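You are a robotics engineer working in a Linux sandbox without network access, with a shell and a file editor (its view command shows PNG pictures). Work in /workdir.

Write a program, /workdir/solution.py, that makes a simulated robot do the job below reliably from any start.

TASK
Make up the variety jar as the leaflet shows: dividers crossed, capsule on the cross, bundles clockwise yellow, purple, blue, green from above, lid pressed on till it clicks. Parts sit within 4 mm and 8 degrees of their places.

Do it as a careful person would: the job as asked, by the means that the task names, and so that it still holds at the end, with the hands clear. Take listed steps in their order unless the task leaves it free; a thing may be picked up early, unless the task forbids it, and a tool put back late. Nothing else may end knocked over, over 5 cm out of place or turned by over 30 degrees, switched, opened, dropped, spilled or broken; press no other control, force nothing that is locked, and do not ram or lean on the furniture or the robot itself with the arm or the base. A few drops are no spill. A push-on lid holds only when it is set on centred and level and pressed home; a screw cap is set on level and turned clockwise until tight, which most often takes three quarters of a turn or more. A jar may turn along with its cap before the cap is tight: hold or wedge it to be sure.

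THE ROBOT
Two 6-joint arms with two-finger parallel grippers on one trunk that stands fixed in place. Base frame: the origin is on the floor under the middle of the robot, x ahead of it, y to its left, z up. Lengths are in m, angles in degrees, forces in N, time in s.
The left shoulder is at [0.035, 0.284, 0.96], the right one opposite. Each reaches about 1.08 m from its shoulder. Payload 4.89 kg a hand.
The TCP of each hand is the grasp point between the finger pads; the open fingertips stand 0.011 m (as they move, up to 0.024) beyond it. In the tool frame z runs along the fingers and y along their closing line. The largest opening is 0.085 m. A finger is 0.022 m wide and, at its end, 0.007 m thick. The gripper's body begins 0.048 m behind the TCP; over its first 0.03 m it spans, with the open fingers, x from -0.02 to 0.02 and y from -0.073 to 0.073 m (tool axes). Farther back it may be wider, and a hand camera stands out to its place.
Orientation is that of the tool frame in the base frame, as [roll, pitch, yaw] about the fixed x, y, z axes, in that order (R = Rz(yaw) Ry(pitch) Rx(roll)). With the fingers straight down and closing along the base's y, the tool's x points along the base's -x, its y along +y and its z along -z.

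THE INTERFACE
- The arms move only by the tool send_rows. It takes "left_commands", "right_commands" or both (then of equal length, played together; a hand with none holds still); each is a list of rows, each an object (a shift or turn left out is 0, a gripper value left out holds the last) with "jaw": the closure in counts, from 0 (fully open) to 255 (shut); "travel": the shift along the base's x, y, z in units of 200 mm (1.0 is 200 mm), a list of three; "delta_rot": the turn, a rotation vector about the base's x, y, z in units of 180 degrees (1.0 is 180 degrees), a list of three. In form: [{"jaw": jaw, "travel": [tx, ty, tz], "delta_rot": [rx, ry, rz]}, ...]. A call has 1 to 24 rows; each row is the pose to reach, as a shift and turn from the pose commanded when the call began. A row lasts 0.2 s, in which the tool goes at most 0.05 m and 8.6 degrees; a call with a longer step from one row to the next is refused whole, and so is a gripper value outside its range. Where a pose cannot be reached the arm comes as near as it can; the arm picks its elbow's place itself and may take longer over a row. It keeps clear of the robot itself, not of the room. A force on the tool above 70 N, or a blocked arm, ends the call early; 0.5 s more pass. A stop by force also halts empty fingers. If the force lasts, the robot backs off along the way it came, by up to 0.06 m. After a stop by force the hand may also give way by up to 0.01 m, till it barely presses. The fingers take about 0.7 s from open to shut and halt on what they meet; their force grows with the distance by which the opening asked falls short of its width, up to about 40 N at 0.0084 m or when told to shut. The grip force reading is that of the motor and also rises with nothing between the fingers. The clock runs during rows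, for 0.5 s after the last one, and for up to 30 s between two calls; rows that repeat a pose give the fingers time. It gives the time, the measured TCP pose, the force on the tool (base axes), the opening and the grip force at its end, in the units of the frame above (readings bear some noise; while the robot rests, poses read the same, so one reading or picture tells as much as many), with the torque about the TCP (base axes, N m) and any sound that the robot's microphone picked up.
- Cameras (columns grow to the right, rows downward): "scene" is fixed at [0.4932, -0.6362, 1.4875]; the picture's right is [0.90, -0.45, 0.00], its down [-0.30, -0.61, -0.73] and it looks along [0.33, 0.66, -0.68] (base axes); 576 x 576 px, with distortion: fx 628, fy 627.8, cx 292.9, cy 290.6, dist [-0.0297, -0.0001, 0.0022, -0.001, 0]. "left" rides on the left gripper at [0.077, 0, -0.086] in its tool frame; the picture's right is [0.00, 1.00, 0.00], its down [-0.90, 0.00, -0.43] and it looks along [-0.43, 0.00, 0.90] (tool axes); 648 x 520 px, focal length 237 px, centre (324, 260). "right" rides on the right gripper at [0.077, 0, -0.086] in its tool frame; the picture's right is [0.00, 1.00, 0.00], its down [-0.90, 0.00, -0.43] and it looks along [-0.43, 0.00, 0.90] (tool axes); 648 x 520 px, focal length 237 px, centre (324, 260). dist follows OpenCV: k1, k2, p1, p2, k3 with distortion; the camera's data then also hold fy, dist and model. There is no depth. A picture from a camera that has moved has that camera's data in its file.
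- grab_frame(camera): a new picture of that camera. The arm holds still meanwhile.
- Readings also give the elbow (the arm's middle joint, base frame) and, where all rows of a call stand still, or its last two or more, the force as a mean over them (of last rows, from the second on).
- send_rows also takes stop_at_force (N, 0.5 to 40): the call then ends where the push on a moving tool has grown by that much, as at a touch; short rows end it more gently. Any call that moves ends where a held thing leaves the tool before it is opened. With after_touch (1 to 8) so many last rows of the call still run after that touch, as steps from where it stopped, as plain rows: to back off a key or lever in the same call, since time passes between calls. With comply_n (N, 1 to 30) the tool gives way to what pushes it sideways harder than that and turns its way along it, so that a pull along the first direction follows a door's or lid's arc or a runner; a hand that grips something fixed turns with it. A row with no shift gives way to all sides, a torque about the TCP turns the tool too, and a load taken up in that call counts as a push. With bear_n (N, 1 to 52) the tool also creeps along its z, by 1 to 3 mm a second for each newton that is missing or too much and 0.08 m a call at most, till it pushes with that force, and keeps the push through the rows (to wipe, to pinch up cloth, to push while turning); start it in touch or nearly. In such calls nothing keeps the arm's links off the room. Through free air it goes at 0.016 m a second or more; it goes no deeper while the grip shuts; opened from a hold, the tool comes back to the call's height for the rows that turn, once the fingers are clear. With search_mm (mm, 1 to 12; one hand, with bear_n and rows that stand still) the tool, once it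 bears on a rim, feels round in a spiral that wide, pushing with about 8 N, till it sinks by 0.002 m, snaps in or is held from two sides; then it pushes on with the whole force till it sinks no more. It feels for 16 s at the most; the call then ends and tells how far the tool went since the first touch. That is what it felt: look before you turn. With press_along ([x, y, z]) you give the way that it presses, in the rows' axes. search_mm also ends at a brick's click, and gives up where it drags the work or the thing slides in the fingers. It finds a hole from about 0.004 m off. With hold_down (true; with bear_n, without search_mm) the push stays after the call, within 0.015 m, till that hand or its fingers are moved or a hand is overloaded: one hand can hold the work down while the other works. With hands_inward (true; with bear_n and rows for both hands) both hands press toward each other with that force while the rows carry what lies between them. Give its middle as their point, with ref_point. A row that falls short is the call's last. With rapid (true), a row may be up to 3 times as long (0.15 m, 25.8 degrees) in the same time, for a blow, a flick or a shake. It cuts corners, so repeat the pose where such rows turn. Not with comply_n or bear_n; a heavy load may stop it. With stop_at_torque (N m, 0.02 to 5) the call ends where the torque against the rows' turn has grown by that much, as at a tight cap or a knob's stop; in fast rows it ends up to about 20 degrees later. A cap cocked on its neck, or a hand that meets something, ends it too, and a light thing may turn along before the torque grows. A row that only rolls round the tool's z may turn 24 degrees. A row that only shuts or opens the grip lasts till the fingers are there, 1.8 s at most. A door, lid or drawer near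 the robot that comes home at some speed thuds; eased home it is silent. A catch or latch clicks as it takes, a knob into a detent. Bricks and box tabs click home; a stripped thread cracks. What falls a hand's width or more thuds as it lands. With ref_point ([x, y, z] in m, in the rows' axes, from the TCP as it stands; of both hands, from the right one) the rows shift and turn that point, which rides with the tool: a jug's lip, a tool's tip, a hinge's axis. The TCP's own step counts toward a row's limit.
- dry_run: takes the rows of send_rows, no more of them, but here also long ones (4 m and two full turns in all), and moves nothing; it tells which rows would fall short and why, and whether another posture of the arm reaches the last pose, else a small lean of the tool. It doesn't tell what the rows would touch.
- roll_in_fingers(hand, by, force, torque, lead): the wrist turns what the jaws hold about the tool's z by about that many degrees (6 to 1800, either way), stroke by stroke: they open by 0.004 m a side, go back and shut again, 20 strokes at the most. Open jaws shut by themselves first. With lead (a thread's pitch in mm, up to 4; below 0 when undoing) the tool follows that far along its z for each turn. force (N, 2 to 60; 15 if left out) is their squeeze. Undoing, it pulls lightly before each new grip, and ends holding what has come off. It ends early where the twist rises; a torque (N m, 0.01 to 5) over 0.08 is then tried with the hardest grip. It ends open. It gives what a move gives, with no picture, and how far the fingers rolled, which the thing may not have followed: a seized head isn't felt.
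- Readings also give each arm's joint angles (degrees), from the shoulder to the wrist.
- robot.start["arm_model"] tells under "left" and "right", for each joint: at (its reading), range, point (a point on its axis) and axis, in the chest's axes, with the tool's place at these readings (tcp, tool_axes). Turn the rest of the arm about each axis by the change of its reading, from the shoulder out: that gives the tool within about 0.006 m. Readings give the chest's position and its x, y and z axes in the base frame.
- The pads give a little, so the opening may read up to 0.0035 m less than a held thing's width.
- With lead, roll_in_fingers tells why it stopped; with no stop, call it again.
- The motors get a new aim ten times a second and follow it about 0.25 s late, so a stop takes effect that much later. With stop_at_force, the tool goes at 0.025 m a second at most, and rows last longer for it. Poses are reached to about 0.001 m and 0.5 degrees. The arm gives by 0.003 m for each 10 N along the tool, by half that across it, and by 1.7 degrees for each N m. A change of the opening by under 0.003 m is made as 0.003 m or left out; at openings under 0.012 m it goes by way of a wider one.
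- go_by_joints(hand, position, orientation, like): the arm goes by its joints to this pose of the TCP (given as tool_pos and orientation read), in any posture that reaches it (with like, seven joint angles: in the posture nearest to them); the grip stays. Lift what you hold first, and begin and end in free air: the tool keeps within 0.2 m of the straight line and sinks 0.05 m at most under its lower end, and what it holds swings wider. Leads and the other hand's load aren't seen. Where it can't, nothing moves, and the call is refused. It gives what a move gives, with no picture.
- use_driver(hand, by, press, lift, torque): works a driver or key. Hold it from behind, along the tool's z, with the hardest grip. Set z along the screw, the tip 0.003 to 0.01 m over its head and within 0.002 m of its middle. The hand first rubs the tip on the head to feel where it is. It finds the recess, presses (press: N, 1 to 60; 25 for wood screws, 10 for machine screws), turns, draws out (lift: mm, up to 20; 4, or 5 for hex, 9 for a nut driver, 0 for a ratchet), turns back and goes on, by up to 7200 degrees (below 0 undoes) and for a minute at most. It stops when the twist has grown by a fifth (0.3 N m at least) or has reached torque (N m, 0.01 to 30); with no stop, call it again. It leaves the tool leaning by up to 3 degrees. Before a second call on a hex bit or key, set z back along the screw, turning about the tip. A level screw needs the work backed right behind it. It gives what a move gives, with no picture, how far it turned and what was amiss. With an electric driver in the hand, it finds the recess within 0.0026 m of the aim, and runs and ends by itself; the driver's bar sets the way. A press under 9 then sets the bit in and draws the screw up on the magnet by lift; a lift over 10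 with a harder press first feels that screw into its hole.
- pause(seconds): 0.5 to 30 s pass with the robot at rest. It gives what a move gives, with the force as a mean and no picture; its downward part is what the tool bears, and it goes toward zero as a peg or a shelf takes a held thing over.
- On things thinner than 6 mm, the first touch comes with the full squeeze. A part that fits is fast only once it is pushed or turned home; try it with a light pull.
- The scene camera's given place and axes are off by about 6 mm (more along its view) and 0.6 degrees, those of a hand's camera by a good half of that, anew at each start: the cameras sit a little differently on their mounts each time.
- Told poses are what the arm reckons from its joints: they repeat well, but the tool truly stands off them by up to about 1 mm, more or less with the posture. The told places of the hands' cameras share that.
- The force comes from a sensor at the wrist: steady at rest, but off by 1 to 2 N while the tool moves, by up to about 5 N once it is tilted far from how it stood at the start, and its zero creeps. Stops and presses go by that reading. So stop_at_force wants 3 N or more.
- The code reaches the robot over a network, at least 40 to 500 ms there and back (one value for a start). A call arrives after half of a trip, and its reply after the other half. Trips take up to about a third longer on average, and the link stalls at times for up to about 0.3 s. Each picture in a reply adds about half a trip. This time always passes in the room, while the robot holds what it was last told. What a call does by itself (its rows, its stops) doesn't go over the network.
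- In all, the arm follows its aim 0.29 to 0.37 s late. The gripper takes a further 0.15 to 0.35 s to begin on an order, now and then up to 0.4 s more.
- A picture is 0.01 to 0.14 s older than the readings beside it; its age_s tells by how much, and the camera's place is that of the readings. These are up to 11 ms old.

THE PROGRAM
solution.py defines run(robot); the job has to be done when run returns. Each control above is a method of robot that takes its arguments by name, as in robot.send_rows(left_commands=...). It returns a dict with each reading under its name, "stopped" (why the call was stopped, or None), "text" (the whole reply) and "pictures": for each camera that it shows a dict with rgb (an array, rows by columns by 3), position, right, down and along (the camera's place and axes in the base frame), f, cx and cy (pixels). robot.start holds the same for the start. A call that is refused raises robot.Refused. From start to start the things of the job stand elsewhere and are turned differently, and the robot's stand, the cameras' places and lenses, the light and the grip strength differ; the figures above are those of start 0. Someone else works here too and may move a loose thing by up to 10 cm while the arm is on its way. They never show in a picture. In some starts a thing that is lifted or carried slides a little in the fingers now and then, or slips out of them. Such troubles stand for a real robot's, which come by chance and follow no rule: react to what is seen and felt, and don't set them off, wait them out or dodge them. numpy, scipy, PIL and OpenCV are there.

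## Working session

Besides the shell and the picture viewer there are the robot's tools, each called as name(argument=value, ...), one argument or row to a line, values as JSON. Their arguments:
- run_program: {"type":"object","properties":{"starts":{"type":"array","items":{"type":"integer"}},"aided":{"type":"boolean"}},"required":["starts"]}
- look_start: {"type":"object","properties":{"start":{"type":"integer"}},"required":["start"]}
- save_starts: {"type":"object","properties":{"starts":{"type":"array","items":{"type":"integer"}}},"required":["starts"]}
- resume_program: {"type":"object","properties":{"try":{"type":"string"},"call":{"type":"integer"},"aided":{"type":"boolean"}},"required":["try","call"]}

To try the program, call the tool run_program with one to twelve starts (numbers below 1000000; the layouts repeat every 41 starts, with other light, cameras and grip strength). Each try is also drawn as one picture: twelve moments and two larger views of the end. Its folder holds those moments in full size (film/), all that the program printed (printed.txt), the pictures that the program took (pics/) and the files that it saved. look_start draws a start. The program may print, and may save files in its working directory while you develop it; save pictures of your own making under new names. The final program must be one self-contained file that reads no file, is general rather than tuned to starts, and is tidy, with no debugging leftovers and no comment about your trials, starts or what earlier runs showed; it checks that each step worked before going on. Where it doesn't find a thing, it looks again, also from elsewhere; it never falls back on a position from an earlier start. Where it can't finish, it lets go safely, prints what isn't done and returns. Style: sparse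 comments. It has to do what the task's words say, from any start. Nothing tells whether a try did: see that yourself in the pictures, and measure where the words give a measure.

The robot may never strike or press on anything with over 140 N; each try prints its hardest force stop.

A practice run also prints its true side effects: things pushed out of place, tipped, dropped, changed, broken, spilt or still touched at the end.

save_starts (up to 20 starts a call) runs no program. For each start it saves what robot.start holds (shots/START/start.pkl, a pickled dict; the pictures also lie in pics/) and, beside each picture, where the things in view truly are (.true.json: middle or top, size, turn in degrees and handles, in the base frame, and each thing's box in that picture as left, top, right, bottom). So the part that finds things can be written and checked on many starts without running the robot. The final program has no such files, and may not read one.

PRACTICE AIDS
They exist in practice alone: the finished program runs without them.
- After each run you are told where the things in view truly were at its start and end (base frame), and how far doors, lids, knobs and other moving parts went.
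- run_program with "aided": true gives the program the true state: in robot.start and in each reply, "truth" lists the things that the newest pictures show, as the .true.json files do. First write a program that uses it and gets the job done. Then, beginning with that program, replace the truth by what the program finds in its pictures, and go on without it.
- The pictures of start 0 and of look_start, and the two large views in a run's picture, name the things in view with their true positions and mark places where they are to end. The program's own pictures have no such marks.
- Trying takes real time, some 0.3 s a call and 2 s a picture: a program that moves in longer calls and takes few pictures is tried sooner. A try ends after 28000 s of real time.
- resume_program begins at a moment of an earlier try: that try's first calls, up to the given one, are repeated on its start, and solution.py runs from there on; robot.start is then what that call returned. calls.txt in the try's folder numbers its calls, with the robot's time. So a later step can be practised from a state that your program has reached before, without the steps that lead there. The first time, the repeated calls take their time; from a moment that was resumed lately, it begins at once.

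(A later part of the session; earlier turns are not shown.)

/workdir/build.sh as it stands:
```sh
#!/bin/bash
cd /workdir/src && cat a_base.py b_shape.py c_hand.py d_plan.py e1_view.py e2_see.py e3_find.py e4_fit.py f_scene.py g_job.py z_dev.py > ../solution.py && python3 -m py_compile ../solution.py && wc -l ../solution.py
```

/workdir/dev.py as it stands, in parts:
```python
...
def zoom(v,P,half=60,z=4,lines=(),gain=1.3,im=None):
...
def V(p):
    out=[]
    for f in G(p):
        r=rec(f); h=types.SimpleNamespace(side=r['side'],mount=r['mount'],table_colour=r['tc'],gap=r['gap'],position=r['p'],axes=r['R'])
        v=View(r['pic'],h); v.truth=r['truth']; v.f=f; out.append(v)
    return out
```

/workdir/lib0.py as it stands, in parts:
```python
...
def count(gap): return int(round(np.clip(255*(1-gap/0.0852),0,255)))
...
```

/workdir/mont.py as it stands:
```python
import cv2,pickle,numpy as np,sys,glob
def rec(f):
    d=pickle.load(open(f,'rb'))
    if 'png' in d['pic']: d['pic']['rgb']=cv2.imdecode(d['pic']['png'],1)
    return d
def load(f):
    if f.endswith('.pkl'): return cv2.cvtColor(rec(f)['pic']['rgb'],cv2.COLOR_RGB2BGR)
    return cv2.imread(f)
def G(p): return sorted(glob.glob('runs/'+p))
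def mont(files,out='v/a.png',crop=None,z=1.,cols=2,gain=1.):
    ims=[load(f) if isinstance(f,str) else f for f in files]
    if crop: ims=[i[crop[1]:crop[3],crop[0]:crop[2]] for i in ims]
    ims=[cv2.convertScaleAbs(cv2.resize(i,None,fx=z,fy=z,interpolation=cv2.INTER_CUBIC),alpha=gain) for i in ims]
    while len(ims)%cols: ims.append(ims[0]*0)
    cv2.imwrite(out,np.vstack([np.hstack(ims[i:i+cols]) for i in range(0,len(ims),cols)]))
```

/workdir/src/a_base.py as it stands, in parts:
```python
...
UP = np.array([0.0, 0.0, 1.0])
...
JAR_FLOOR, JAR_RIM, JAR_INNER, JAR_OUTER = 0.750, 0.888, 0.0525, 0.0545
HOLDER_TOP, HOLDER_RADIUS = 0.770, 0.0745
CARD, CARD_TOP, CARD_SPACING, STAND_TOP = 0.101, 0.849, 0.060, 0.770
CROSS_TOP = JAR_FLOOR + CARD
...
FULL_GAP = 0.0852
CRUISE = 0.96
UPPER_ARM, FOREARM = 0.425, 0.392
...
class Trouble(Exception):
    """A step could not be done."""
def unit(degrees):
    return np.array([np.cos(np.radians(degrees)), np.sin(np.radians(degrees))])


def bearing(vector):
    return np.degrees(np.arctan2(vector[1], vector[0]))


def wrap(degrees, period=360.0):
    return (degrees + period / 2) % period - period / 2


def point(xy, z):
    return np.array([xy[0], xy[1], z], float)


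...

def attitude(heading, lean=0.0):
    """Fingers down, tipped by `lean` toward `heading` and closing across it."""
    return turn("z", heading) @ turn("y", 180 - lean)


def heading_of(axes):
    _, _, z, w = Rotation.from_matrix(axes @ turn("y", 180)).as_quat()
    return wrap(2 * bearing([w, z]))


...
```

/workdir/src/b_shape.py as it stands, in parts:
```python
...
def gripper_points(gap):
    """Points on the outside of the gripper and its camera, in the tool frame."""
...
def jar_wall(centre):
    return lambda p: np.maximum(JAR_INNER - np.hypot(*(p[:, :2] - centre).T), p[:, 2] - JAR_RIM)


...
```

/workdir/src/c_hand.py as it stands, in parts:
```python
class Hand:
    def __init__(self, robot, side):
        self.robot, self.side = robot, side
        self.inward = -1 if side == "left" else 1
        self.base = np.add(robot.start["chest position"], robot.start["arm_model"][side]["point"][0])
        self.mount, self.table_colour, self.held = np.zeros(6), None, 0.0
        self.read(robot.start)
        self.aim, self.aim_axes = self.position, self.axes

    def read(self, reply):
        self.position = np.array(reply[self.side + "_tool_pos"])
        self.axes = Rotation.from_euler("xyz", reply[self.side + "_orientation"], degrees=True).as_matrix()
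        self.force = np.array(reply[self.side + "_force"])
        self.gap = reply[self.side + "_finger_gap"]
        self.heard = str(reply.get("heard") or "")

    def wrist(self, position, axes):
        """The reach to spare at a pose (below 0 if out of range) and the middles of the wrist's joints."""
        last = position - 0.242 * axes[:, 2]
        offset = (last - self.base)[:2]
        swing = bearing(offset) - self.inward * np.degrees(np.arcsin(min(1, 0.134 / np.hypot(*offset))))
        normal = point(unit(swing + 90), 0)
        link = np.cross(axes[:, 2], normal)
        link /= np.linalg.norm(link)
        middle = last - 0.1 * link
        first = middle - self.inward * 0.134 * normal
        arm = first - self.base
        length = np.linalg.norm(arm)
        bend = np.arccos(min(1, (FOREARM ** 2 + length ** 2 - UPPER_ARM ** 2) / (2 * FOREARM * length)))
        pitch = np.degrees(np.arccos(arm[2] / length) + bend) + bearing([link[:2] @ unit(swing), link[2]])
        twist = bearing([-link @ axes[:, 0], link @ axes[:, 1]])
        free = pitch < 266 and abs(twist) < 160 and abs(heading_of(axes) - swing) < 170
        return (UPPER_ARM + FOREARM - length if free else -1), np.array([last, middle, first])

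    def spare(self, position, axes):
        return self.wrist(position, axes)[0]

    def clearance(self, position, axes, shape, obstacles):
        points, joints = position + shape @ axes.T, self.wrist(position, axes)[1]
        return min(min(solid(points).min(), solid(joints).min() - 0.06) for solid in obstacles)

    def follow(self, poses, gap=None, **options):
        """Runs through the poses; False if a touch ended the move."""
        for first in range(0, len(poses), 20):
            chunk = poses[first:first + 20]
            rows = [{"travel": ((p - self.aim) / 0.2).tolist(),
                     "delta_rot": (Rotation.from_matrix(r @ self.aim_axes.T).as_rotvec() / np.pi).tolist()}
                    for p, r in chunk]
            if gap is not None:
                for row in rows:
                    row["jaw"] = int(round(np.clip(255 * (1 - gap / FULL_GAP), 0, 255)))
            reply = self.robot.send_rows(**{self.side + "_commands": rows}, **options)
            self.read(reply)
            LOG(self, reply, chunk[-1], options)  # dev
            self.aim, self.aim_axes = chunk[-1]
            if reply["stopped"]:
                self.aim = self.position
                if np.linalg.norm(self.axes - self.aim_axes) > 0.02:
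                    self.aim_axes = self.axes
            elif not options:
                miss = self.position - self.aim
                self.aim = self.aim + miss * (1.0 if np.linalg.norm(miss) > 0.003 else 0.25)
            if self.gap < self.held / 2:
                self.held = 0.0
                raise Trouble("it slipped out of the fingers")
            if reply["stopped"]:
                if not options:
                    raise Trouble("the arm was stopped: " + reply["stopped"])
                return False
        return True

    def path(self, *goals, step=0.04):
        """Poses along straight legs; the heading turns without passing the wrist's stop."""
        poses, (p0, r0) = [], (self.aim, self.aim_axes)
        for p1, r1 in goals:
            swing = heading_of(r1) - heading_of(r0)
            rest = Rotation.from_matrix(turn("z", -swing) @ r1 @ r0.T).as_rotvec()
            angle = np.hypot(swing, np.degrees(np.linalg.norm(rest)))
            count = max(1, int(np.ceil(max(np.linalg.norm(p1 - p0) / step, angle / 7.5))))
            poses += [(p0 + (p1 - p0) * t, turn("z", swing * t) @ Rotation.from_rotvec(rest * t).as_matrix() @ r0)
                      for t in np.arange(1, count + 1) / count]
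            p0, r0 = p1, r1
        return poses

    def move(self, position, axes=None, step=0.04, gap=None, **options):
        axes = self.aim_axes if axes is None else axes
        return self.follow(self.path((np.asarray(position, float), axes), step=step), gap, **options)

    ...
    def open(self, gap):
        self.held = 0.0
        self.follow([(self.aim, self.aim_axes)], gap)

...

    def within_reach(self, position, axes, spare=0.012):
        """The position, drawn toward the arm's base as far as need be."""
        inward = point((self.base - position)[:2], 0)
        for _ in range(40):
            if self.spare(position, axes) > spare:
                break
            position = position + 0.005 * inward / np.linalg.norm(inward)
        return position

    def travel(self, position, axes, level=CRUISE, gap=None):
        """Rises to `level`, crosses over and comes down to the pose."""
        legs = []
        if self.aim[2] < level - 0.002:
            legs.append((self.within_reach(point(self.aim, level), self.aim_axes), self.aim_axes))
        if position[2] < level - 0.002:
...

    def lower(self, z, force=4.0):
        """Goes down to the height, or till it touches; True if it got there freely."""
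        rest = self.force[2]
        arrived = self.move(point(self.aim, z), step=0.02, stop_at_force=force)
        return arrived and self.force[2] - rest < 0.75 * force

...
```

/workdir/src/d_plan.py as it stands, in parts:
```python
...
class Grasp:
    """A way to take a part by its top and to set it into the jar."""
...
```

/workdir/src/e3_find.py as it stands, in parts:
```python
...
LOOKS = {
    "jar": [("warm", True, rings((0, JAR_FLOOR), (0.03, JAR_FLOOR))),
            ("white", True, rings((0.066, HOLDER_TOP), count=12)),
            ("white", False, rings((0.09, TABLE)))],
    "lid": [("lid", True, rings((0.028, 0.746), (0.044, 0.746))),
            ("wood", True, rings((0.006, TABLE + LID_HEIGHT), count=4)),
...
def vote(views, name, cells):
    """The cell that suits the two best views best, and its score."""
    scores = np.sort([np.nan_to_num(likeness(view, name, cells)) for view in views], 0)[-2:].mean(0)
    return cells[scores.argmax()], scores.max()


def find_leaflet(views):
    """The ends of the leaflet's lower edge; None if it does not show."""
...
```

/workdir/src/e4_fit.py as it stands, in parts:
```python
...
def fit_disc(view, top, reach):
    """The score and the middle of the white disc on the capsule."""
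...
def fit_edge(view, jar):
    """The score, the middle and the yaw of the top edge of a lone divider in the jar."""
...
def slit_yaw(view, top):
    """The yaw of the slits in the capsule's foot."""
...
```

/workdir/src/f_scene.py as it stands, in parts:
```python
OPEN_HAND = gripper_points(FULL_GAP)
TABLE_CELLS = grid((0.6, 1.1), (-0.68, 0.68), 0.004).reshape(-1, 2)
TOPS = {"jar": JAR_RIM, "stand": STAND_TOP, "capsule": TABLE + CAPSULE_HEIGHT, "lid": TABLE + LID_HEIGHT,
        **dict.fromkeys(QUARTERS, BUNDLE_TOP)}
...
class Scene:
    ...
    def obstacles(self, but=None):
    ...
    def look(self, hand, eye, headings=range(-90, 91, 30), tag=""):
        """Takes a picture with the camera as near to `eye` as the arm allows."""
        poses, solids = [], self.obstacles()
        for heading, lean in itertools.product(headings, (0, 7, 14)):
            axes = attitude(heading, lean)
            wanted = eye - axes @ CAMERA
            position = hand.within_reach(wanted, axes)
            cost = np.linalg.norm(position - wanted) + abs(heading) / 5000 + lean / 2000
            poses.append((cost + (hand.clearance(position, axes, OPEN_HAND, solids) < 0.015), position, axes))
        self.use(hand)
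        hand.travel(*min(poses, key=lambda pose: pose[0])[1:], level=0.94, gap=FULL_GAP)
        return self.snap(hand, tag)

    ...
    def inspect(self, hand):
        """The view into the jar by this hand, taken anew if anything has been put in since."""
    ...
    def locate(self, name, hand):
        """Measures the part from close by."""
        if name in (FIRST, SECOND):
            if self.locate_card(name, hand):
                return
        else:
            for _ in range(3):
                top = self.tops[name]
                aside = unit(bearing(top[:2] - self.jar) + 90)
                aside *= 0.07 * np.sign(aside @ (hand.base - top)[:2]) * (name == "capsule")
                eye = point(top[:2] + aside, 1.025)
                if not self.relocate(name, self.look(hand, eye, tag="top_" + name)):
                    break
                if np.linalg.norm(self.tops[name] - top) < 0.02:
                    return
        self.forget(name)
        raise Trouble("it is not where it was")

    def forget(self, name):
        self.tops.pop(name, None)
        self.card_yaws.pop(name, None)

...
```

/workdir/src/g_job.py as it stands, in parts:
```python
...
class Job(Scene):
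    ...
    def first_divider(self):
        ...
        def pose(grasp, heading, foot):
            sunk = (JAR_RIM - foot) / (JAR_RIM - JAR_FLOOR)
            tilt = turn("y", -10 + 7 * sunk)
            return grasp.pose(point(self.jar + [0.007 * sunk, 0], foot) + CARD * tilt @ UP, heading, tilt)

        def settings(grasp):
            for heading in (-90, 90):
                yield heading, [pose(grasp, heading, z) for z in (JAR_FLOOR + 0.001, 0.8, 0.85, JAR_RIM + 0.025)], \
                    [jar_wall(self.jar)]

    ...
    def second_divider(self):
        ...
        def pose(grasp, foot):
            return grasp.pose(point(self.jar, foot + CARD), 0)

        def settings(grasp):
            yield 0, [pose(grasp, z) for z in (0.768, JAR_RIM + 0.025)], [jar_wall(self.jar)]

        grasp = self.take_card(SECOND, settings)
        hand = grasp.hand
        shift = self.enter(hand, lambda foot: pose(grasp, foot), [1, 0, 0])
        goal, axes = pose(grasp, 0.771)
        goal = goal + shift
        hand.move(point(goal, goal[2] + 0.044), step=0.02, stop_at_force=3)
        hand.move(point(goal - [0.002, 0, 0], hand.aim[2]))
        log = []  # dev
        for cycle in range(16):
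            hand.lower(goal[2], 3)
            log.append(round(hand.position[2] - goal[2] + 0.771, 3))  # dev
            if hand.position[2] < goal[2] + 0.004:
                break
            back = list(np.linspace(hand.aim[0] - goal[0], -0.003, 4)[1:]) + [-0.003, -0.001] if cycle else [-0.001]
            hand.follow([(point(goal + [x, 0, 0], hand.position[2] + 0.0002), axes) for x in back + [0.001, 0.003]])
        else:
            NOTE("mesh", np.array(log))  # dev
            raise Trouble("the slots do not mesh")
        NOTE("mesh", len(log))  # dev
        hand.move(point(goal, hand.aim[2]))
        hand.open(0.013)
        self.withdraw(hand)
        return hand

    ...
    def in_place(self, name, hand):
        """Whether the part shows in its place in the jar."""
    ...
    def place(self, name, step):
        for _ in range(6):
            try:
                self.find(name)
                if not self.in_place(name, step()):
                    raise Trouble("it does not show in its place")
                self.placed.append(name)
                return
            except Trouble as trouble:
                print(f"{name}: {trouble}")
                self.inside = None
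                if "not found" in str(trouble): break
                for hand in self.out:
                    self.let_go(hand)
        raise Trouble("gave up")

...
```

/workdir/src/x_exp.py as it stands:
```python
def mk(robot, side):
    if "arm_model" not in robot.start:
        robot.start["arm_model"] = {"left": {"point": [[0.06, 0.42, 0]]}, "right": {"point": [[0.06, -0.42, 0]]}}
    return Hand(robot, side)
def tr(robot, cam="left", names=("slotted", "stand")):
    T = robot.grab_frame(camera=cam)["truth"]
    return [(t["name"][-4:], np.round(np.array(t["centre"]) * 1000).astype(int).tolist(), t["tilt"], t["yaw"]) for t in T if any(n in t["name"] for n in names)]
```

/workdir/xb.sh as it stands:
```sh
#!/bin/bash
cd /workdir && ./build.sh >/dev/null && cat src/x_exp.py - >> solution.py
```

```bash
cd /workdir && cut -c1-520 runs/025_start7/printed.txt | sed "s/'truth.*//" ; python3 -c "
import pickle
s=pickle.load(open('shots/7/start.pkl','rb')) if __import__('os').path.exists('shots/7') else None
print(s['arm_model']['right'])"
```

```text
[0.753 0.198 0.966] 8.900000000000006 [35.0, 64.0, 0.0, 21.3, 97.9, 96.1, 25.4]
[] [[-170.0, 170.0], [-95.0, 112.0], [0.0, 0.0], [2.0, 164.0], [-66.0, 273.0], [-170.0, 170.0], [-175.0, 175.0]]
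0 -81 0.016 {'stopped': None, 'text': 'every row is in reach', 'every row is in reach': '', 
0 99 0.016 {'stopped': None, 'text': 'every row is in reach', 'every row is in reach': '', 
10 -81 -0.012 {'stopped': None, 'text': 'right hand would fall short: row 2, 3 (row 2: joint 3 at its end (1 is at the shoulder); short by 0.013 m and 15.0 degrees; no clear posture reaches the last pose from here; it does with the tool turned by [30.0, 5.0, 0.0] degrees about the base axes)', 'right hand would fall short': 'row 2, 3 (row 2: joint 3 at its end (1 is at the shoulder); short by 0.013 m and 15.0 degrees; no clear posture reaches the last pose from here; it does with the tool turned by [30.0, 5.0, 0.0]
10 99 0.044 {'stopped': None, 'text': 'every row is in reach', 'every row is in reach': '', 
20 -81 -0.041 {'stopped': None, 'text': 'right hand would fall short: row 2, 3 (row 2: joint 3 at its end (1 is at the shoulder); short by 0.009 m and 11.0 degrees; no clear posture reaches the last pose from here; it does with the tool turned by [24.0, -16.0, 7.0] degrees about the base axes)', 'right hand would fall short': 'row 2, 3 (row 2: joint 3 at its end (1 is at the shoulder); short by 0.009 m and 11.0 degrees; no clear posture reaches the last pose from here; it does with the tool turned by [24.0, -16.0, 
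20 99 0.071 {'stopped': None, 'text': 'every row is in reach', 'every row is in reach': '', 
30 -81 -0.069 {'stopped': None, 'text': 'right hand would fall short: row 2, 3 (row 2: joint 3 at its end (1 is at the shoulder); short by 0.011 m and 12.0 degrees; no clear posture reaches the last pose from here; it does with the tool turned by [24.0, -15.0, 11.0] degrees about the base axes)', 'right hand would fall short': 'row 2, 3 (row 2: joint 3 at its end (1 is at the shoulder); short by 0.011 m and 12.0 degrees; no clear posture reaches the last pose from here; it does with the tool turned by [24.0, -15.0,
30 99 0.095 {'stopped': None, 'text': 'every row is in reach', 'every row is in reach': '', 
{'at': [-3.99, 17.24, 0.0, 86.85, 104.08, 90.08, -4.04], 'range': [[-170.0, 170.0], [-95.0, 112.0], [0.0, 0.0], [2.0, 164.0], [-66.0, 273.0], [-170.0, 170.0], [-175.0, 175.0]], 'point': [[0.06, -0.42, 0.0], [0.0696, -0.2823, 0.0], [0.0696, -0.2823, 0.0], [0.1861, -0.4218, 0.4059], [0.5654, -0.4482, 0.3105], [0.5742, -0.3215, 0.3105], [0.674, -0.3286, 0.2104]], 'axis': [[0.0, 0.0, 1.0], [0.0696, 0.9976, 0.0], [0.0, 0.0, 0.0], [0.0696, 0.9976, 0.0], [-0.0696, -0.9976, 0.0], [-0.9976, 0.0696, 0.0002], [-0.0003, -0.0014, -1.0]], 'slides': [False, False, False, False, False, False, False], 'tcp': [0.6739, -0.3288, 0.0684], 'tool_axes': [[-1.0, -0.0008, 0.0003], [-0.0008, 1.0, -0.0014], [-0.0003, -0.0014, -1.0]]}
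```

```bash
cd /workdir && ./xb.sh <<'EOF'
def LOG(hand, reply, pose, options): print(pose[0], heading_of(pose[1]), reply['text'][:420].replace('\n',' '), reply['right_joint angles'])
def run(robot):
    h=Hand(robot,'right')
    g=Grasp(h,0,0,0,0.015,0.002)
    p,R=g.pose(np.array([.697,.2,.849+.045]),-81)
    print([round(h.spare(*q),3) for q in h.path((h.within_reach(point(p,0.96),R),R),(p,R))])
    h.travel(p,R,gap=0.03)
    print(h.position,heading_of(h.axes))
    h.move(p,R)
    print(h.position,heading_of(h.axes))
EOF
```

```text
(no output)
```

resume_program(
  try="024_start7",
  call=65,
)

```text
start 7: the program ran to its end; ended at 128 s after 2 calls; force stops 0; side effects: none; picture: runs/026_start7/film.png
truly, at the start (base frame, m): slotted divider middle [0.644, 0.191, 0.798], turned -81.0 degrees; slotted divider middle [0.703, 0.201, 0.798], turned -81.0 degrees; drying capsule middle [0.822, 0.018, 0.752], turned 58.0 degrees; small bundle middle [0.758, -0.349, 0.799], turned -137.0 degrees; small bundle middle [0.73, -0.225, 0.799], turned -125.0 degrees; small bundle middle [0.682, -0.301, 0.799], turned -113.0 degrees; small bundle middle [0.806, -0.273, 0.799], turned -101.0 degrees; knobbed copper lid middle [0.936, 0.346, 0.757], turned 93.0 degrees; bundle tray middle [0.744, -0.287, 0.748], turned -122.0 degrees; variety jar middle [0.775, -0.07, 0.817], turned -90.0 degrees; divider stand middle [0.674, 0.196, 0.755], turned -81.0 degrees
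truly, at the end (base frame, m): slotted divider middle [0.771, -0.069, 0.799], turned 90.0 degrees; slotted divider middle [0.697, 0.2, 0.798], turned -81.0 degrees; drying capsule middle [0.822, 0.018, 0.752], turned 58.0 degrees; small bundle middle [0.758, -0.349, 0.799], turned -137.0 degrees; small bundle middle [0.73, -0.225, 0.799], turned -125.0 degrees; small bundle middle [0.682, -0.301, 0.799], turned -113.0 degrees; small bundle middle [0.806, -0.273, 0.799], turned -101.0 degrees; knobbed copper lid middle [0.936, 0.346, 0.757], turned 93.0 degrees; divider stand middle [0.671, 0.196, 0.755], turned -81.0 degrees; variety jar middle [0.775, -0.069, 0.817], turned -90.0 degrees; leaflet middle [1.058, 0.008, 0.873], turned -86.0 degrees
[np.float64(0.01), np.float64(0.007), np.float64(0.003), np.float64(-0.0), np.float64(-0.003), np.float64(-0.004), np.float64(-0.005), np.float64(-0.004), np.float64(-0.003), np.float64(0.0), np.float64(0.004), np.float64(0.01), np.float64(0.016), np.float64(0.017), np.float64(0.016)]
[0.697 0.2   0.903] -81.0 t: 126.3 left_tool_pos: [0.4499, 0.4798, 1.0998] left_orientation: [180.0, 0.1, -179.8] left_force: [-0.1, -0.2, -0.3] left_moment: [0.03, 0.01, -0.02] left_finger_gap: 0.0852 left_grasp_force: 0.0 left_joint angles: [-28.6, -16.5, 0.0, 110.3, 93.9, 89.9, -28.5] left_elbow: [-0.0431, 0.356, 1.367] right_tool_pos: [0.724, 0.1934, 0.9627] right_orientation: [179.4, 7.9, 150.9] right_force: [-0.7, -0.2, 0.3] right_momen [36.1, 71.7, 0.0, 3.3, 78.8, 97.0, 64.9]
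[0.724 0.193 0.963] -29.05856966310165
[0.697 0.2   0.903] -81.0 t: 127.7 left_tool_pos: [0.45, 0.4799, 1.0997] left_orientation: [180.0, 0.1, -179.8] left_force: [0.0, 0.0, -0.3] left_moment: [-0.01, 0.0, -0.02] left_finger_gap: 0.0852 left_grasp_force: 0.1 left_joint angles: [-28.7, -16.5, 0.0, 110.3, 93.9, 89.9, -28.5] left_elbow: [-0.0431, 0.356, 1.367] right_tool_pos: [0.6971, 0.1991, 0.9035] right_orientation: [179.6, 8.3, 150.9] right_force: [-0.1, -0.5, 0.3] right_moment:  [37.5, 62.1, 0.0, 31.2, 97.0, 97.4, 66.4]
[0.697 0.199 0.903] -29.070976644781922
```

```bash
cd /workdir && ls shots | tr '\n' ' '; cat > dev2.py <<'EOF'
from dev import *
def NOTE(*a): print(*a)
for f in ['f_scene','g_job']: exec(open('src/'+f+'.py').read())
def job(run,start):
    st=pickle.load(open(f'shots/{start}/start.pkl','rb'))
    j=Job(types.SimpleNamespace(start=st))
    vs=V(run+'/00[1-4]*survey*'); later=V(run+'/*_cal*')
    for v in vs: v.hand.table_colour=[x for x in later if x.hand.side==v.hand.side][0].hand.table_colour
    j.leaflet=find_leaflet(vs)
    for name in LOOKS:
        m,s=vote(vs,name,TABLE_CELLS); j.tops[name]=point(m,TOPS[name])
    j.jar=j.tops.pop('jar')[:2]
    T={t['name']:t for v in vs for t in v.truth}
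    j.jar=np.array(T['variety jar']['centre'][:2]); j.tops['capsule']=point(T['drying capsule']['centre'],0.764)
    j.stand=(np.array(T['divider stand']['centre'][:2]),T['divider stand']['yaw'])
    return j
EOF
python3 - <<'EOF'
from dev2 import *
j=job('024_start11',11); print(j.tops,j.leaflet,j.stand)
solids=j.obstacles('capsule')
for gap in (0.04,0.03):
  shape=gripper_points(gap); out=[]
  for h in j.hands:
    for lean in range(-30,76,5):
        for hd in range(-165,181,15):
            g=Grasp(h,0,lean,0,0.012,0.018); p,R=g.pose(j.tops['capsule'],hd)
            sp=min(h.spare(p,R),h.spare(p+0.06*UP,R))
            if sp>0.004:
                pts,jt=p+shape@R.T,h.wrist(p,R)[1]
                c=[(s(pts).min(),s(jt).min()-0.06) for s in solids]
                out.append((round(np.min(c)*1000,1),h.side,lean,hd,round(sp*1000),np.unravel_index(np.argmin(c),np.shape(c))))
  print(gap)
  for o in sorted(out,reverse=True)[:8]: print(o[:5],list(map(int,o[5])))
EOF
```

```text
0 1 10 11 12 13 14 15 16 17 18 19 2 3 4 5 6 7 8 9 {'lid': array([0.76, 0.36, 0.77]), 'capsule': array([ 0.88, -0.02,  0.76]), 'stand': array([0.86, 0.19, 0.77]), 'purple': array([ 0.77, -0.22,  0.85]), 'blue': array([ 0.69, -0.32,  0.85]), 'green': array([ 0.68, -0.23,  0.85]), 'yellow': array([ 0.78, -0.32,  0.85])} (array([ 1.01, -0.11]), array([0.94, 0.17])) (array([0.84, 0.21]), -78.0)
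0.04
(np.float64(-1.1), 'right', 50, 105, 28) [2, 0]
(np.float64(-1.4), 'left', 50, -105, 18) [2, 0]
(np.float64(-1.5), 'right', 55, 105, 26) [0, 0]
(np.float64(-1.5), 'left', 55, -105, 17) [0, 0]
(np.float64(-1.6), 'right', 45, 105, 28) [2, 0]
(np.float64(-1.6), 'left', 45, -105, 18) [2, 0]
(np.float64(-1.7), 'right', 0, 135, 7) [2, 0]
(np.float64(-1.7), 'right', 0, -45, 7) [2, 0]
0.03
(np.float64(2.7), 'right', 50, 105, 28) [2, 0]
(np.float64(2.2), 'left', 50, -105, 18) [2, 0]
(np.float64(2.1), 'right', 45, 105, 28) [2, 0]
(np.float64(1.7), 'left', 45, -105, 18) [2, 0]
(np.float64(1.5), 'right', 40, 105, 28) [2, 0]
(np.float64(1.2), 'left', 40, -105, 16) [2, 0]
(np.float64(0.9), 'right', 35, 105, 27) [2, 0]
(np.float64(0.7), 'left', 35, -105, 15) [2, 0]
```

View /workdir/runs/024_start11/film.png

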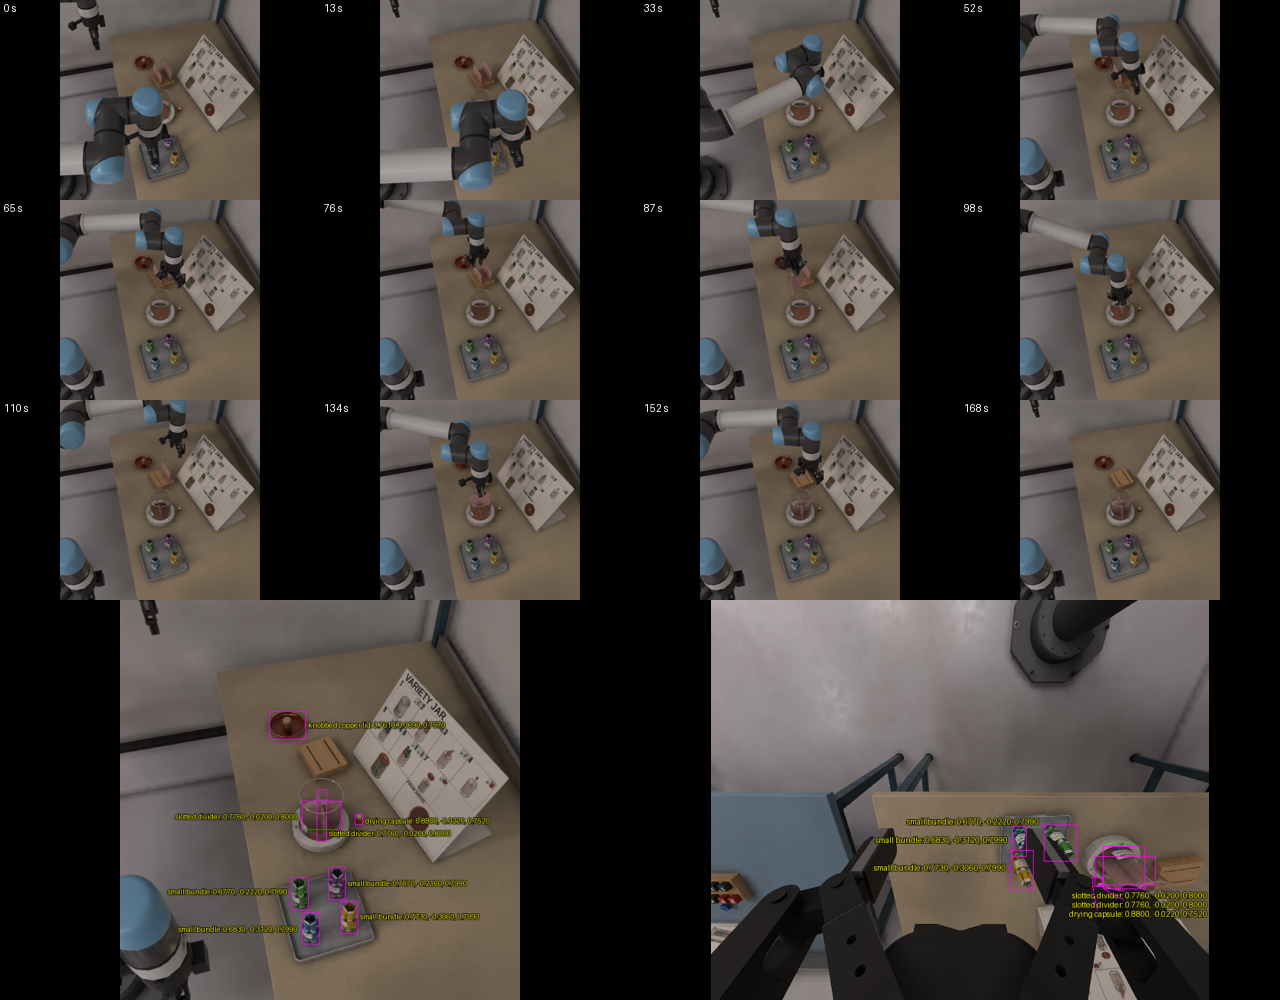

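```bash
cd /workdir && cat > /tmp/c.py <<'EOF'
from dev import *
for d in sorted(glob.glob('runs/02[134]_start*')):
    d=d[5:]
    for g,n in zip(V(d+'/*grip_capsule*'),V(d+'/*near_capsule*')):
        c=[t for t in n.truth if 'capsule' in t['name']]; k=[t for t in n.truth if 'slotted' in t['name']]; c0=[t for t in g.truth if 'capsule' in t['name']]
        if not c or not c0: print(d,'no truth'); continue
        c,c0=c[0],c0[0]
        lean=np.degrees(np.arccos(-n.tool_axes[2,2]))
        s=slit_yaw(g,point(c0['centre'],0.764))
        print(d,n.hand.side,'lean %.0f'%lean,'hd %.0f>%.0f'%(heading_of(g.tool_axes),heading_of(n.tool_axes)),'cap-cards',[(np.array(c['centre'])-t['centre'])[:2]*1000 for t in k],'z',c['foot_top_z'][0],'tilt',c['tilt'],c0['tilt'],'dyaw',wrap(c['yaw']-k[0]['yaw'],90),'slit err %.0f'%wrap(s-c0['yaw'],90),'cardtilt',[min(t['tilt'],180-t['tilt']) for t in k])
EOF
python3 /tmp/c.py 2>&1 || true; cp /tmp/c.py c1.py; python3 c1.py
```

```text
Traceback (most recent call last):
  File "/tmp/c.py", line 5, in <module>
    c=[t for t in n.truth if 'capsule' in t['name']]; k=[t for t in n.truth if 'slotted' in t['name']]; c0=[t for t in g.truth if 'capsule' in t['name']]
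                  ^^^^^^^
TypeError: 'NoneType' object is not iterableTraceback (most recent call last):
  File "/workdir/c1.py", line 5, in <module>
    c=[t for t in n.truth if 'capsule' in t['name']]; k=[t for t in n.truth if 'slotted' in t['name']]; c0=[t for t in g.truth if 'capsule' in t['name']]
                  ^^^^^^^
TypeError: 'NoneType' object is not iterable
```

```bash
cd /workdir && sed -i "s/02\[134\]/02[34]/" c1.py && python3 c1.py
```

```text
023_start0 left lean 0 hd 105>-22 cap-cards [array([0., 0.]), array([0., 1.])] z 0.867 tilt 0 0 dyaw 1.0 slit err 3 cardtilt [0, 0]
023_start2 left lean 10 hd -45>-20 cap-cards [array([0., 1.]), array([0., 0.])] z 0.866 tilt 0 0 dyaw 1.0 slit err -0 cardtilt [0, 0]
023_start3 right lean 10 hd 15>20 cap-cards [array([1., 1.]), array([1., 1.])] z 0.867 tilt 0 0 dyaw -1.0 slit err -1 cardtilt [1, 0]
023_start4 left lean 0 hd 0>-3 cap-cards [array([ 1., -1.]), array([ 1., -1.])] z 0.867 tilt 0 0 dyaw 1.0 slit err -2 cardtilt [0, 0]
023_start5 left lean 0 hd -0>-39 cap-cards [array([0., 0.]), array([0., 0.])] z 0.867 tilt 0 0 dyaw 1.0 slit err -4 cardtilt [0, 0]
023_start6 left lean 15 hd -150>19 cap-cards [array([1., 0.]), array([2., 0.])] z 0.866 tilt 0 0 dyaw 0.0 slit err -3 cardtilt [1, 0]
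024_start10 left lean 0 hd 0>-42 cap-cards [array([0., 0.]), array([1., 0.])] z 0.867 tilt 0 0 dyaw -3.0 slit err 1 cardtilt [1, 0]
024_start12 left lean 0 hd 0>24 cap-cards [array([0., 0.]), array([0., 0.])] z 0.867 tilt 0 0 dyaw -1.0 slit err -1 cardtilt [1, 0]
024_start13 right lean 0 hd -0>4 cap-cards [array([ 0., -1.]), array([ 0., -1.])] z 0.867 tilt 1 0 dyaw -16.0 slit err 9 cardtilt [0, 0]
024_start13 right lean 0 hd -0>2 cap-cards [array([ 0., -1.]), array([0., 0.])] z 0.866 tilt 1 0 dyaw -1.0 slit err 11 cardtilt [0, 1]
024_start15 left lean 0 hd 0>25 cap-cards [array([2., 0.]), array([2., 0.])] z 0.867 tilt 0 0 dyaw -3.0 slit err 13 cardtilt [1, 0]
024_start16 left lean 10 hd -0>35 cap-cards [array([-1.,  0.]), array([-1.,  0.])] z 0.866 tilt 0 0 dyaw -3.0 slit err 2 cardtilt [0, 0]
024_start17 left lean 0 hd 0>-23 cap-cards [array([-1.,  0.]), array([-1.,  0.])] z 0.866 tilt 0 0 dyaw 1.0 slit err 3 cardtilt [0, 0]
024_start18 left lean 0 hd -0>37 cap-cards [array([1., 0.]), array([1., 0.])] z 0.867 tilt 0 0 dyaw -3.0 slit err 2 cardtilt [0, 0]
024_start8 left lean 0 hd 0>-25 cap-cards [array([0., 0.]), array([0., 0.])] z 0.866 tilt 0 0 dyaw 0.0 slit err -5 cardtilt [1, 0]
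```

```bash
cd /workdir && cat > c2.py <<'EOF'
from dev import *
ims=[]
for d in sorted(glob.glob('runs/02[34]_start*')):
    d=d[5:]; out=[]
    for v in V(d+'/*_capsule*'):
        tag=v.f.split('_')[-2]
        c=[t for t in v.truth if 'capsule' in t['name']]
        if not c: out.append(tag+' none'); continue
        c=c[0]; top=point(c['centre'],c['foot_top_z'][1])
        sc,m=fit_disc(v,top,0.003)
        out.append('%s %.2f (%.1f %.1f) %+.0f|'%(tag[:4],sc,*((m-top[:2])*1000),wrap(slit_yaw(v,point(m,top[2]))-c['yaw'],90)))
        if d[-2:] in('13','15'): ims.append(zoom(v,top-0.012*UP,half=30,z=4))
    if out: print(d[4:],*out)
mont(ims,cols=5)
EOF
python3 c2.py
```

```text
start0 top 0.27 (0.4 1.5) +2| pre 0.22 (-0.2 0.5) -0| pre 0.14 (-0.1 0.2) -1| grip 0.06 (0.9 -1.7) -2| top 0.24 (-0.4 0.5) +5| pre 0.30 (-0.9 0.4) -1| pre 0.31 (-0.9 0.3) -2| grip 0.30 (-1.1 0.0) -0| near 0.26 (0.0 0.0) -0|
start2 top 0.29 (0.4 0.6) +4| pre 0.23 (0.4 0.1) -2| pre 0.23 (0.3 0.0) +0| grip 0.15 (-0.7 0.6) -1| near 0.16 (-0.9 -0.1) -2|
start3 top 0.30 (-0.4 -0.6) -1| pre 0.26 (-0.6 0.3) +2| pre 0.26 (-0.4 0.2) +3| grip 0.20 (-0.7 0.0) +1| near 0.21 (-1.1 0.2) +2|
start4 top 0.26 (0.6 0.6) -3| pre 0.31 (0.2 0.1) +1| pre 0.32 (0.1 0.1) +0| grip 0.30 (0.2 0.3) -0| near 0.29 (-0.8 0.6) +0|
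start5 top 0.24 (0.1 -0.1) -1| pre 0.29 (-0.3 0.1) +1| pre 0.30 (-0.2 0.1) +1| grip 0.27 (0.0 0.4) -1| near 0.24 (-0.1 0.0) +1|
start6 top 0.27 (1.1 0.2) +1| pre 0.22 (1.1 0.1) +2| pre 0.18 (0.9 0.0) +0| grip 0.11 (2.5 1.2) +0| near 0.19 (0.2 0.2) +1|
start10 top 0.24 (-0.3 -0.8) +2| pre 0.27 (-0.5 -0.4) -0| pre 0.29 (-0.8 -0.2) +0| grip 0.24 (-0.5 0.1) +2| near 0.20 (-0.8 0.2) -0|
start12 top 0.29 (0.3 0.8) +0| pre 0.35 (-0.3 0.1) +2| pre 0.35 (-0.6 0.1) +2| grip 0.32 (0.0 0.2) +1| near 0.33 (-0.7 -0.9) +1|
start13 top 0.31 (-0.2 -0.6) -1| pre 0.34 (-0.8 -0.7) +0| pre 0.35 (-0.9 -0.8) +0| grip 0.33 (-1.1 -1.4) -1| near 0.34 (-0.8 -1.3) +1| top 0.31 (-0.3 -0.7) -0| pre 0.34 (-0.7 -0.9) -0| pre 0.35 (-0.8 -1.1) -0| grip 0.34 (-1.1 -1.6) +0| near 0.33 (-2.3 -1.2) +2|
start15 top 0.28 (-0.1 -1.7) +6| pre 0.34 (-0.6 -2.0) +4| pre 0.35 (-0.7 -2.0) +2| grip 0.33 (-1.1 -1.7) +3| near 0.33 (-0.9 -1.7) +1|
start16 top 0.29 (1.0 0.4) +1| pre 0.29 (0.3 0.0) +1| pre 0.28 (0.2 -0.1) +1| grip 0.25 (0.2 0.1) +3| near 0.24 (-0.4 -0.8) +1|
start17 top 0.24 (0.1 -0.5) -0| pre 0.31 (0.2 -0.4) +0| pre 0.33 (-0.1 -0.4) +0| grip 0.30 (0.0 -0.5) -1| near 0.27 (-0.1 0.1) -1|
start18 top 0.25 (-0.5 -1.3) +0| pre 0.28 (-0.7 -0.8) +1| pre 0.29 (-1.1 -0.5) +2| grip 0.27 (-1.1 0.1) +3| near 0.28 (-0.8 -1.1) +3|
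start8 top 0.23 (0.4 0.3) +4| pre 0.30 (0.2 0.7) -2| pre 0.31 (-0.3 0.7) -1| grip 0.31 (-0.2 0.7) -0| near 0.27 (-0.2 1.2) +2|
```

View /workdir/v/a.png

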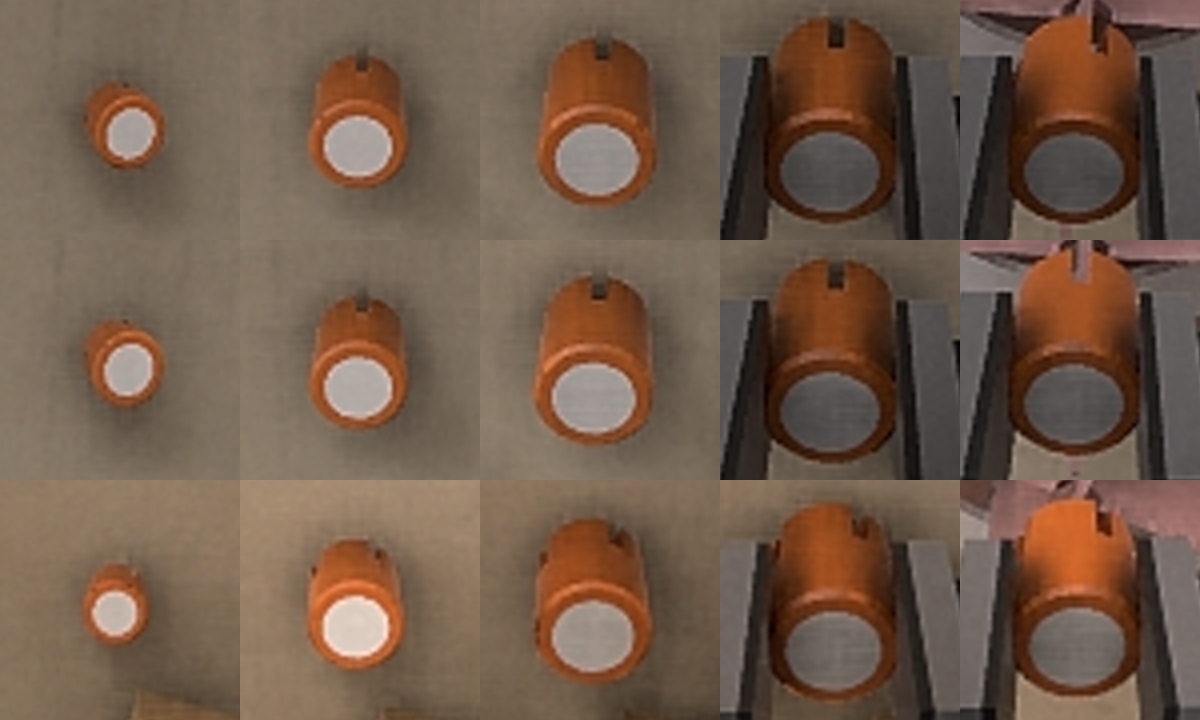

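```bash
cd /workdir && python3 - <<'EOF'
def sub(p,a,b,n=1):
    s=open(p).read(); assert s.count(a)>=1,(p,a); open(p,'w').write(s.replace(a,b) if n==0 else s.replace(a,b,n))
p='src/c_hand.py'
s=open(p).read()
a=s.index("    def follow("); b=s.index("    def path(")
s=s[:a]+'''    def follow(self, poses, gap=None, **options):
        """Runs through the poses; False if a touch ended the move."""
        jaw = {} if gap is None else {"jaw": int(round(np.clip(255 * (1 - gap / FULL_GAP), 0, 255)))}
        for first in range(0, len(poses), 20):
            chunk = poses[first:first + 20]
            rows = [{"travel": ((p - self.aim) / 0.2).tolist(),
                     "delta_rot": (Rotation.from_matrix(r @ self.aim_axes.T).as_rotvec() / np.pi).tolist(), **jaw}
                    for p, r in chunk]
            try:
                reply = self.robot.send_rows(**{self.side + "_commands": rows}, **options)
            except self.robot.Refused as refusal:
                raise Trouble(f"a move was refused: {refusal}") from refusal
            self.read(reply)
            LOG(self, reply, chunk[-1], options)  # dev
            self.aim, self.aim_axes = chunk[-1]
            miss, twist = np.linalg.norm(self.position - self.aim), angle_between(self.axes, self.aim_axes)
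            if reply["stopped"] or miss > (0.008 if options else 0.003):
                self.aim = self.position
            elif not options:
                self.aim = self.aim + (self.position - self.aim) / 4
            if twist > (0.8 if reply["stopped"] else 1.5):
                self.aim_axes = self.axes
            if self.gap < self.held / 2:
                self.held = 0.0
                raise Trouble("it slipped out of the fingers")
            if reply["stopped"]:
                if not options:
                    raise Trouble("the arm was stopped: " + reply["stopped"])
                return False
            if miss > 0.008 or twist > 4:
                self.reserve += 0.004
                raise Trouble("the arm fell short")
        return True

'''+s[b:]
a=s.index("    def within_reach("); b=s.index("    def lower(")
s=s[:a]+'''    def within_reach(self, position, axes, spare=0.012):
        """The position, drawn toward the arm's base as far as need be."""
        inward = point(unit(bearing(self.base - position)), 0)
        options = (position + drawn * inward for drawn in np.arange(0, 0.2, 0.003))
        return next((option for option in options if self.spare(option, axes) > spare), position)

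    def travel(self, position, axes, level=CRUISE, gap=None):
        """Rises to `level`, crosses over and comes down to the pose."""
        legs = [(self.within_reach(point(p, level), r), r) for p, r in ((self.aim, self.aim_axes), (position, axes))
                if p[2] < level - 0.002]
        poses = self.path(*legs, (position, axes), step=0.035)
        return self.follow([(self.within_reach(p, r, 0.004), r) for p, r in poses[:-1]] + poses[-1:], gap)

'''+s[b:]
s=s.replace("self.mount, self.table_colour, self.held = np.zeros(6), None, 0.0","self.mount, self.table_colour = np.zeros(6), None\n        self.held = self.reserve = 0.0")
s=s.replace("(UPPER_ARM + FOREARM - length if free else -1)","(UPPER_ARM + FOREARM - self.reserve - length if free else -1)")
open(p,'w').write(s)
sub('src/a_base.py','''def attitude(''','''def angle_between(axes, others):
    return np.degrees(Rotation.from_matrix(axes @ others.T).magnitude())


def attitude(''')
sub('src/a_base.py',"CARD, CARD_TOP, CARD_SPACING, STAND_TOP = 0.101, 0.849, 0.060, 0.770","CARD, CARD_TOP, STAND_TOP = 0.101, 0.849, 0.770")
sub('src/f_scene.py','''            poses.append((cost + (hand.clearance(position, axes, OPEN_HAND, solids) < 0.015), position, axes))
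''','''            unfit = hand.spare(position, axes) < 0 or hand.clearance(position, axes, OPEN_HAND, solids) < 0.015
            poses.append((cost + unfit, position, axes))
''')
p='src/g_job.py'
sub(p,'''        self.forget(name)
        self.inside = None
''','''        self.forget(name)
''')
sub(p,'''                if not self.in_place(name, step()):
''','''                hand = step()
                self.inside = None
                if not self.in_place(name, hand):
''')
sub(p,'''        goal, axes = pose(grasp, 0.771)
        goal = goal + shift
        hand.move(point(goal, goal[2] + 0.044), step=0.02, stop_at_force=3)
        hand.move(point(goal - [0.002, 0, 0], hand.aim[2]))
''','''        goal, axes = pose(grasp, lowest(grasp))
        goal = goal + shift
        ahead = np.array([0.001, 0, 0]) * (-1 if fit_edge(self.inspect(hand), self.jar)[1][0] > self.jar[0] else 1)
        hand.move(point(goal, pose(grasp, 0.815)[0][2]), step=0.02, stop_at_force=3)
        hand.move(point(goal - 2 * ahead, hand.aim[2]))
''')
sub(p,'''            log.append(round(hand.position[2] - goal[2] + 0.771, 3))  # dev''','''            log.append(round(hand.position[2] - goal[2] + lowest(grasp), 3))  # dev''')
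sub(p,'''            back = list(np.linspace(hand.aim[0] - goal[0], -0.003, 4)[1:]) + [-0.003, -0.001] if cycle else [-0.001]
            hand.follow([(point(goal + [x, 0, 0], hand.position[2] + 0.0002), axes) for x in back + [0.001, 0.003]])
''','''            stroke = (1, -1, -3, -3, -1, 1, 3) if cycle else (-1, 1, 3)
            hand.follow([(point(goal + k * ahead, hand.position[2] + 0.0002), axes) for k in stroke])
''')
sub(p,'''        def settings(grasp):
            yield 0, [pose(grasp, z) for z in (0.768, JAR_RIM + 0.025)], [jar_wall(self.jar)]
''','''        def lowest(grasp):
            return JAR_FLOOR + grasp.depth + 0.006

        def settings(grasp):
            yield 0, [pose(grasp, z) for z in (lowest(grasp) - 0.003, JAR_RIM + 0.025)], [jar_wall(self.jar)]
''')
EOF
./build.sh
```

```text
1242 ../solution.py
```

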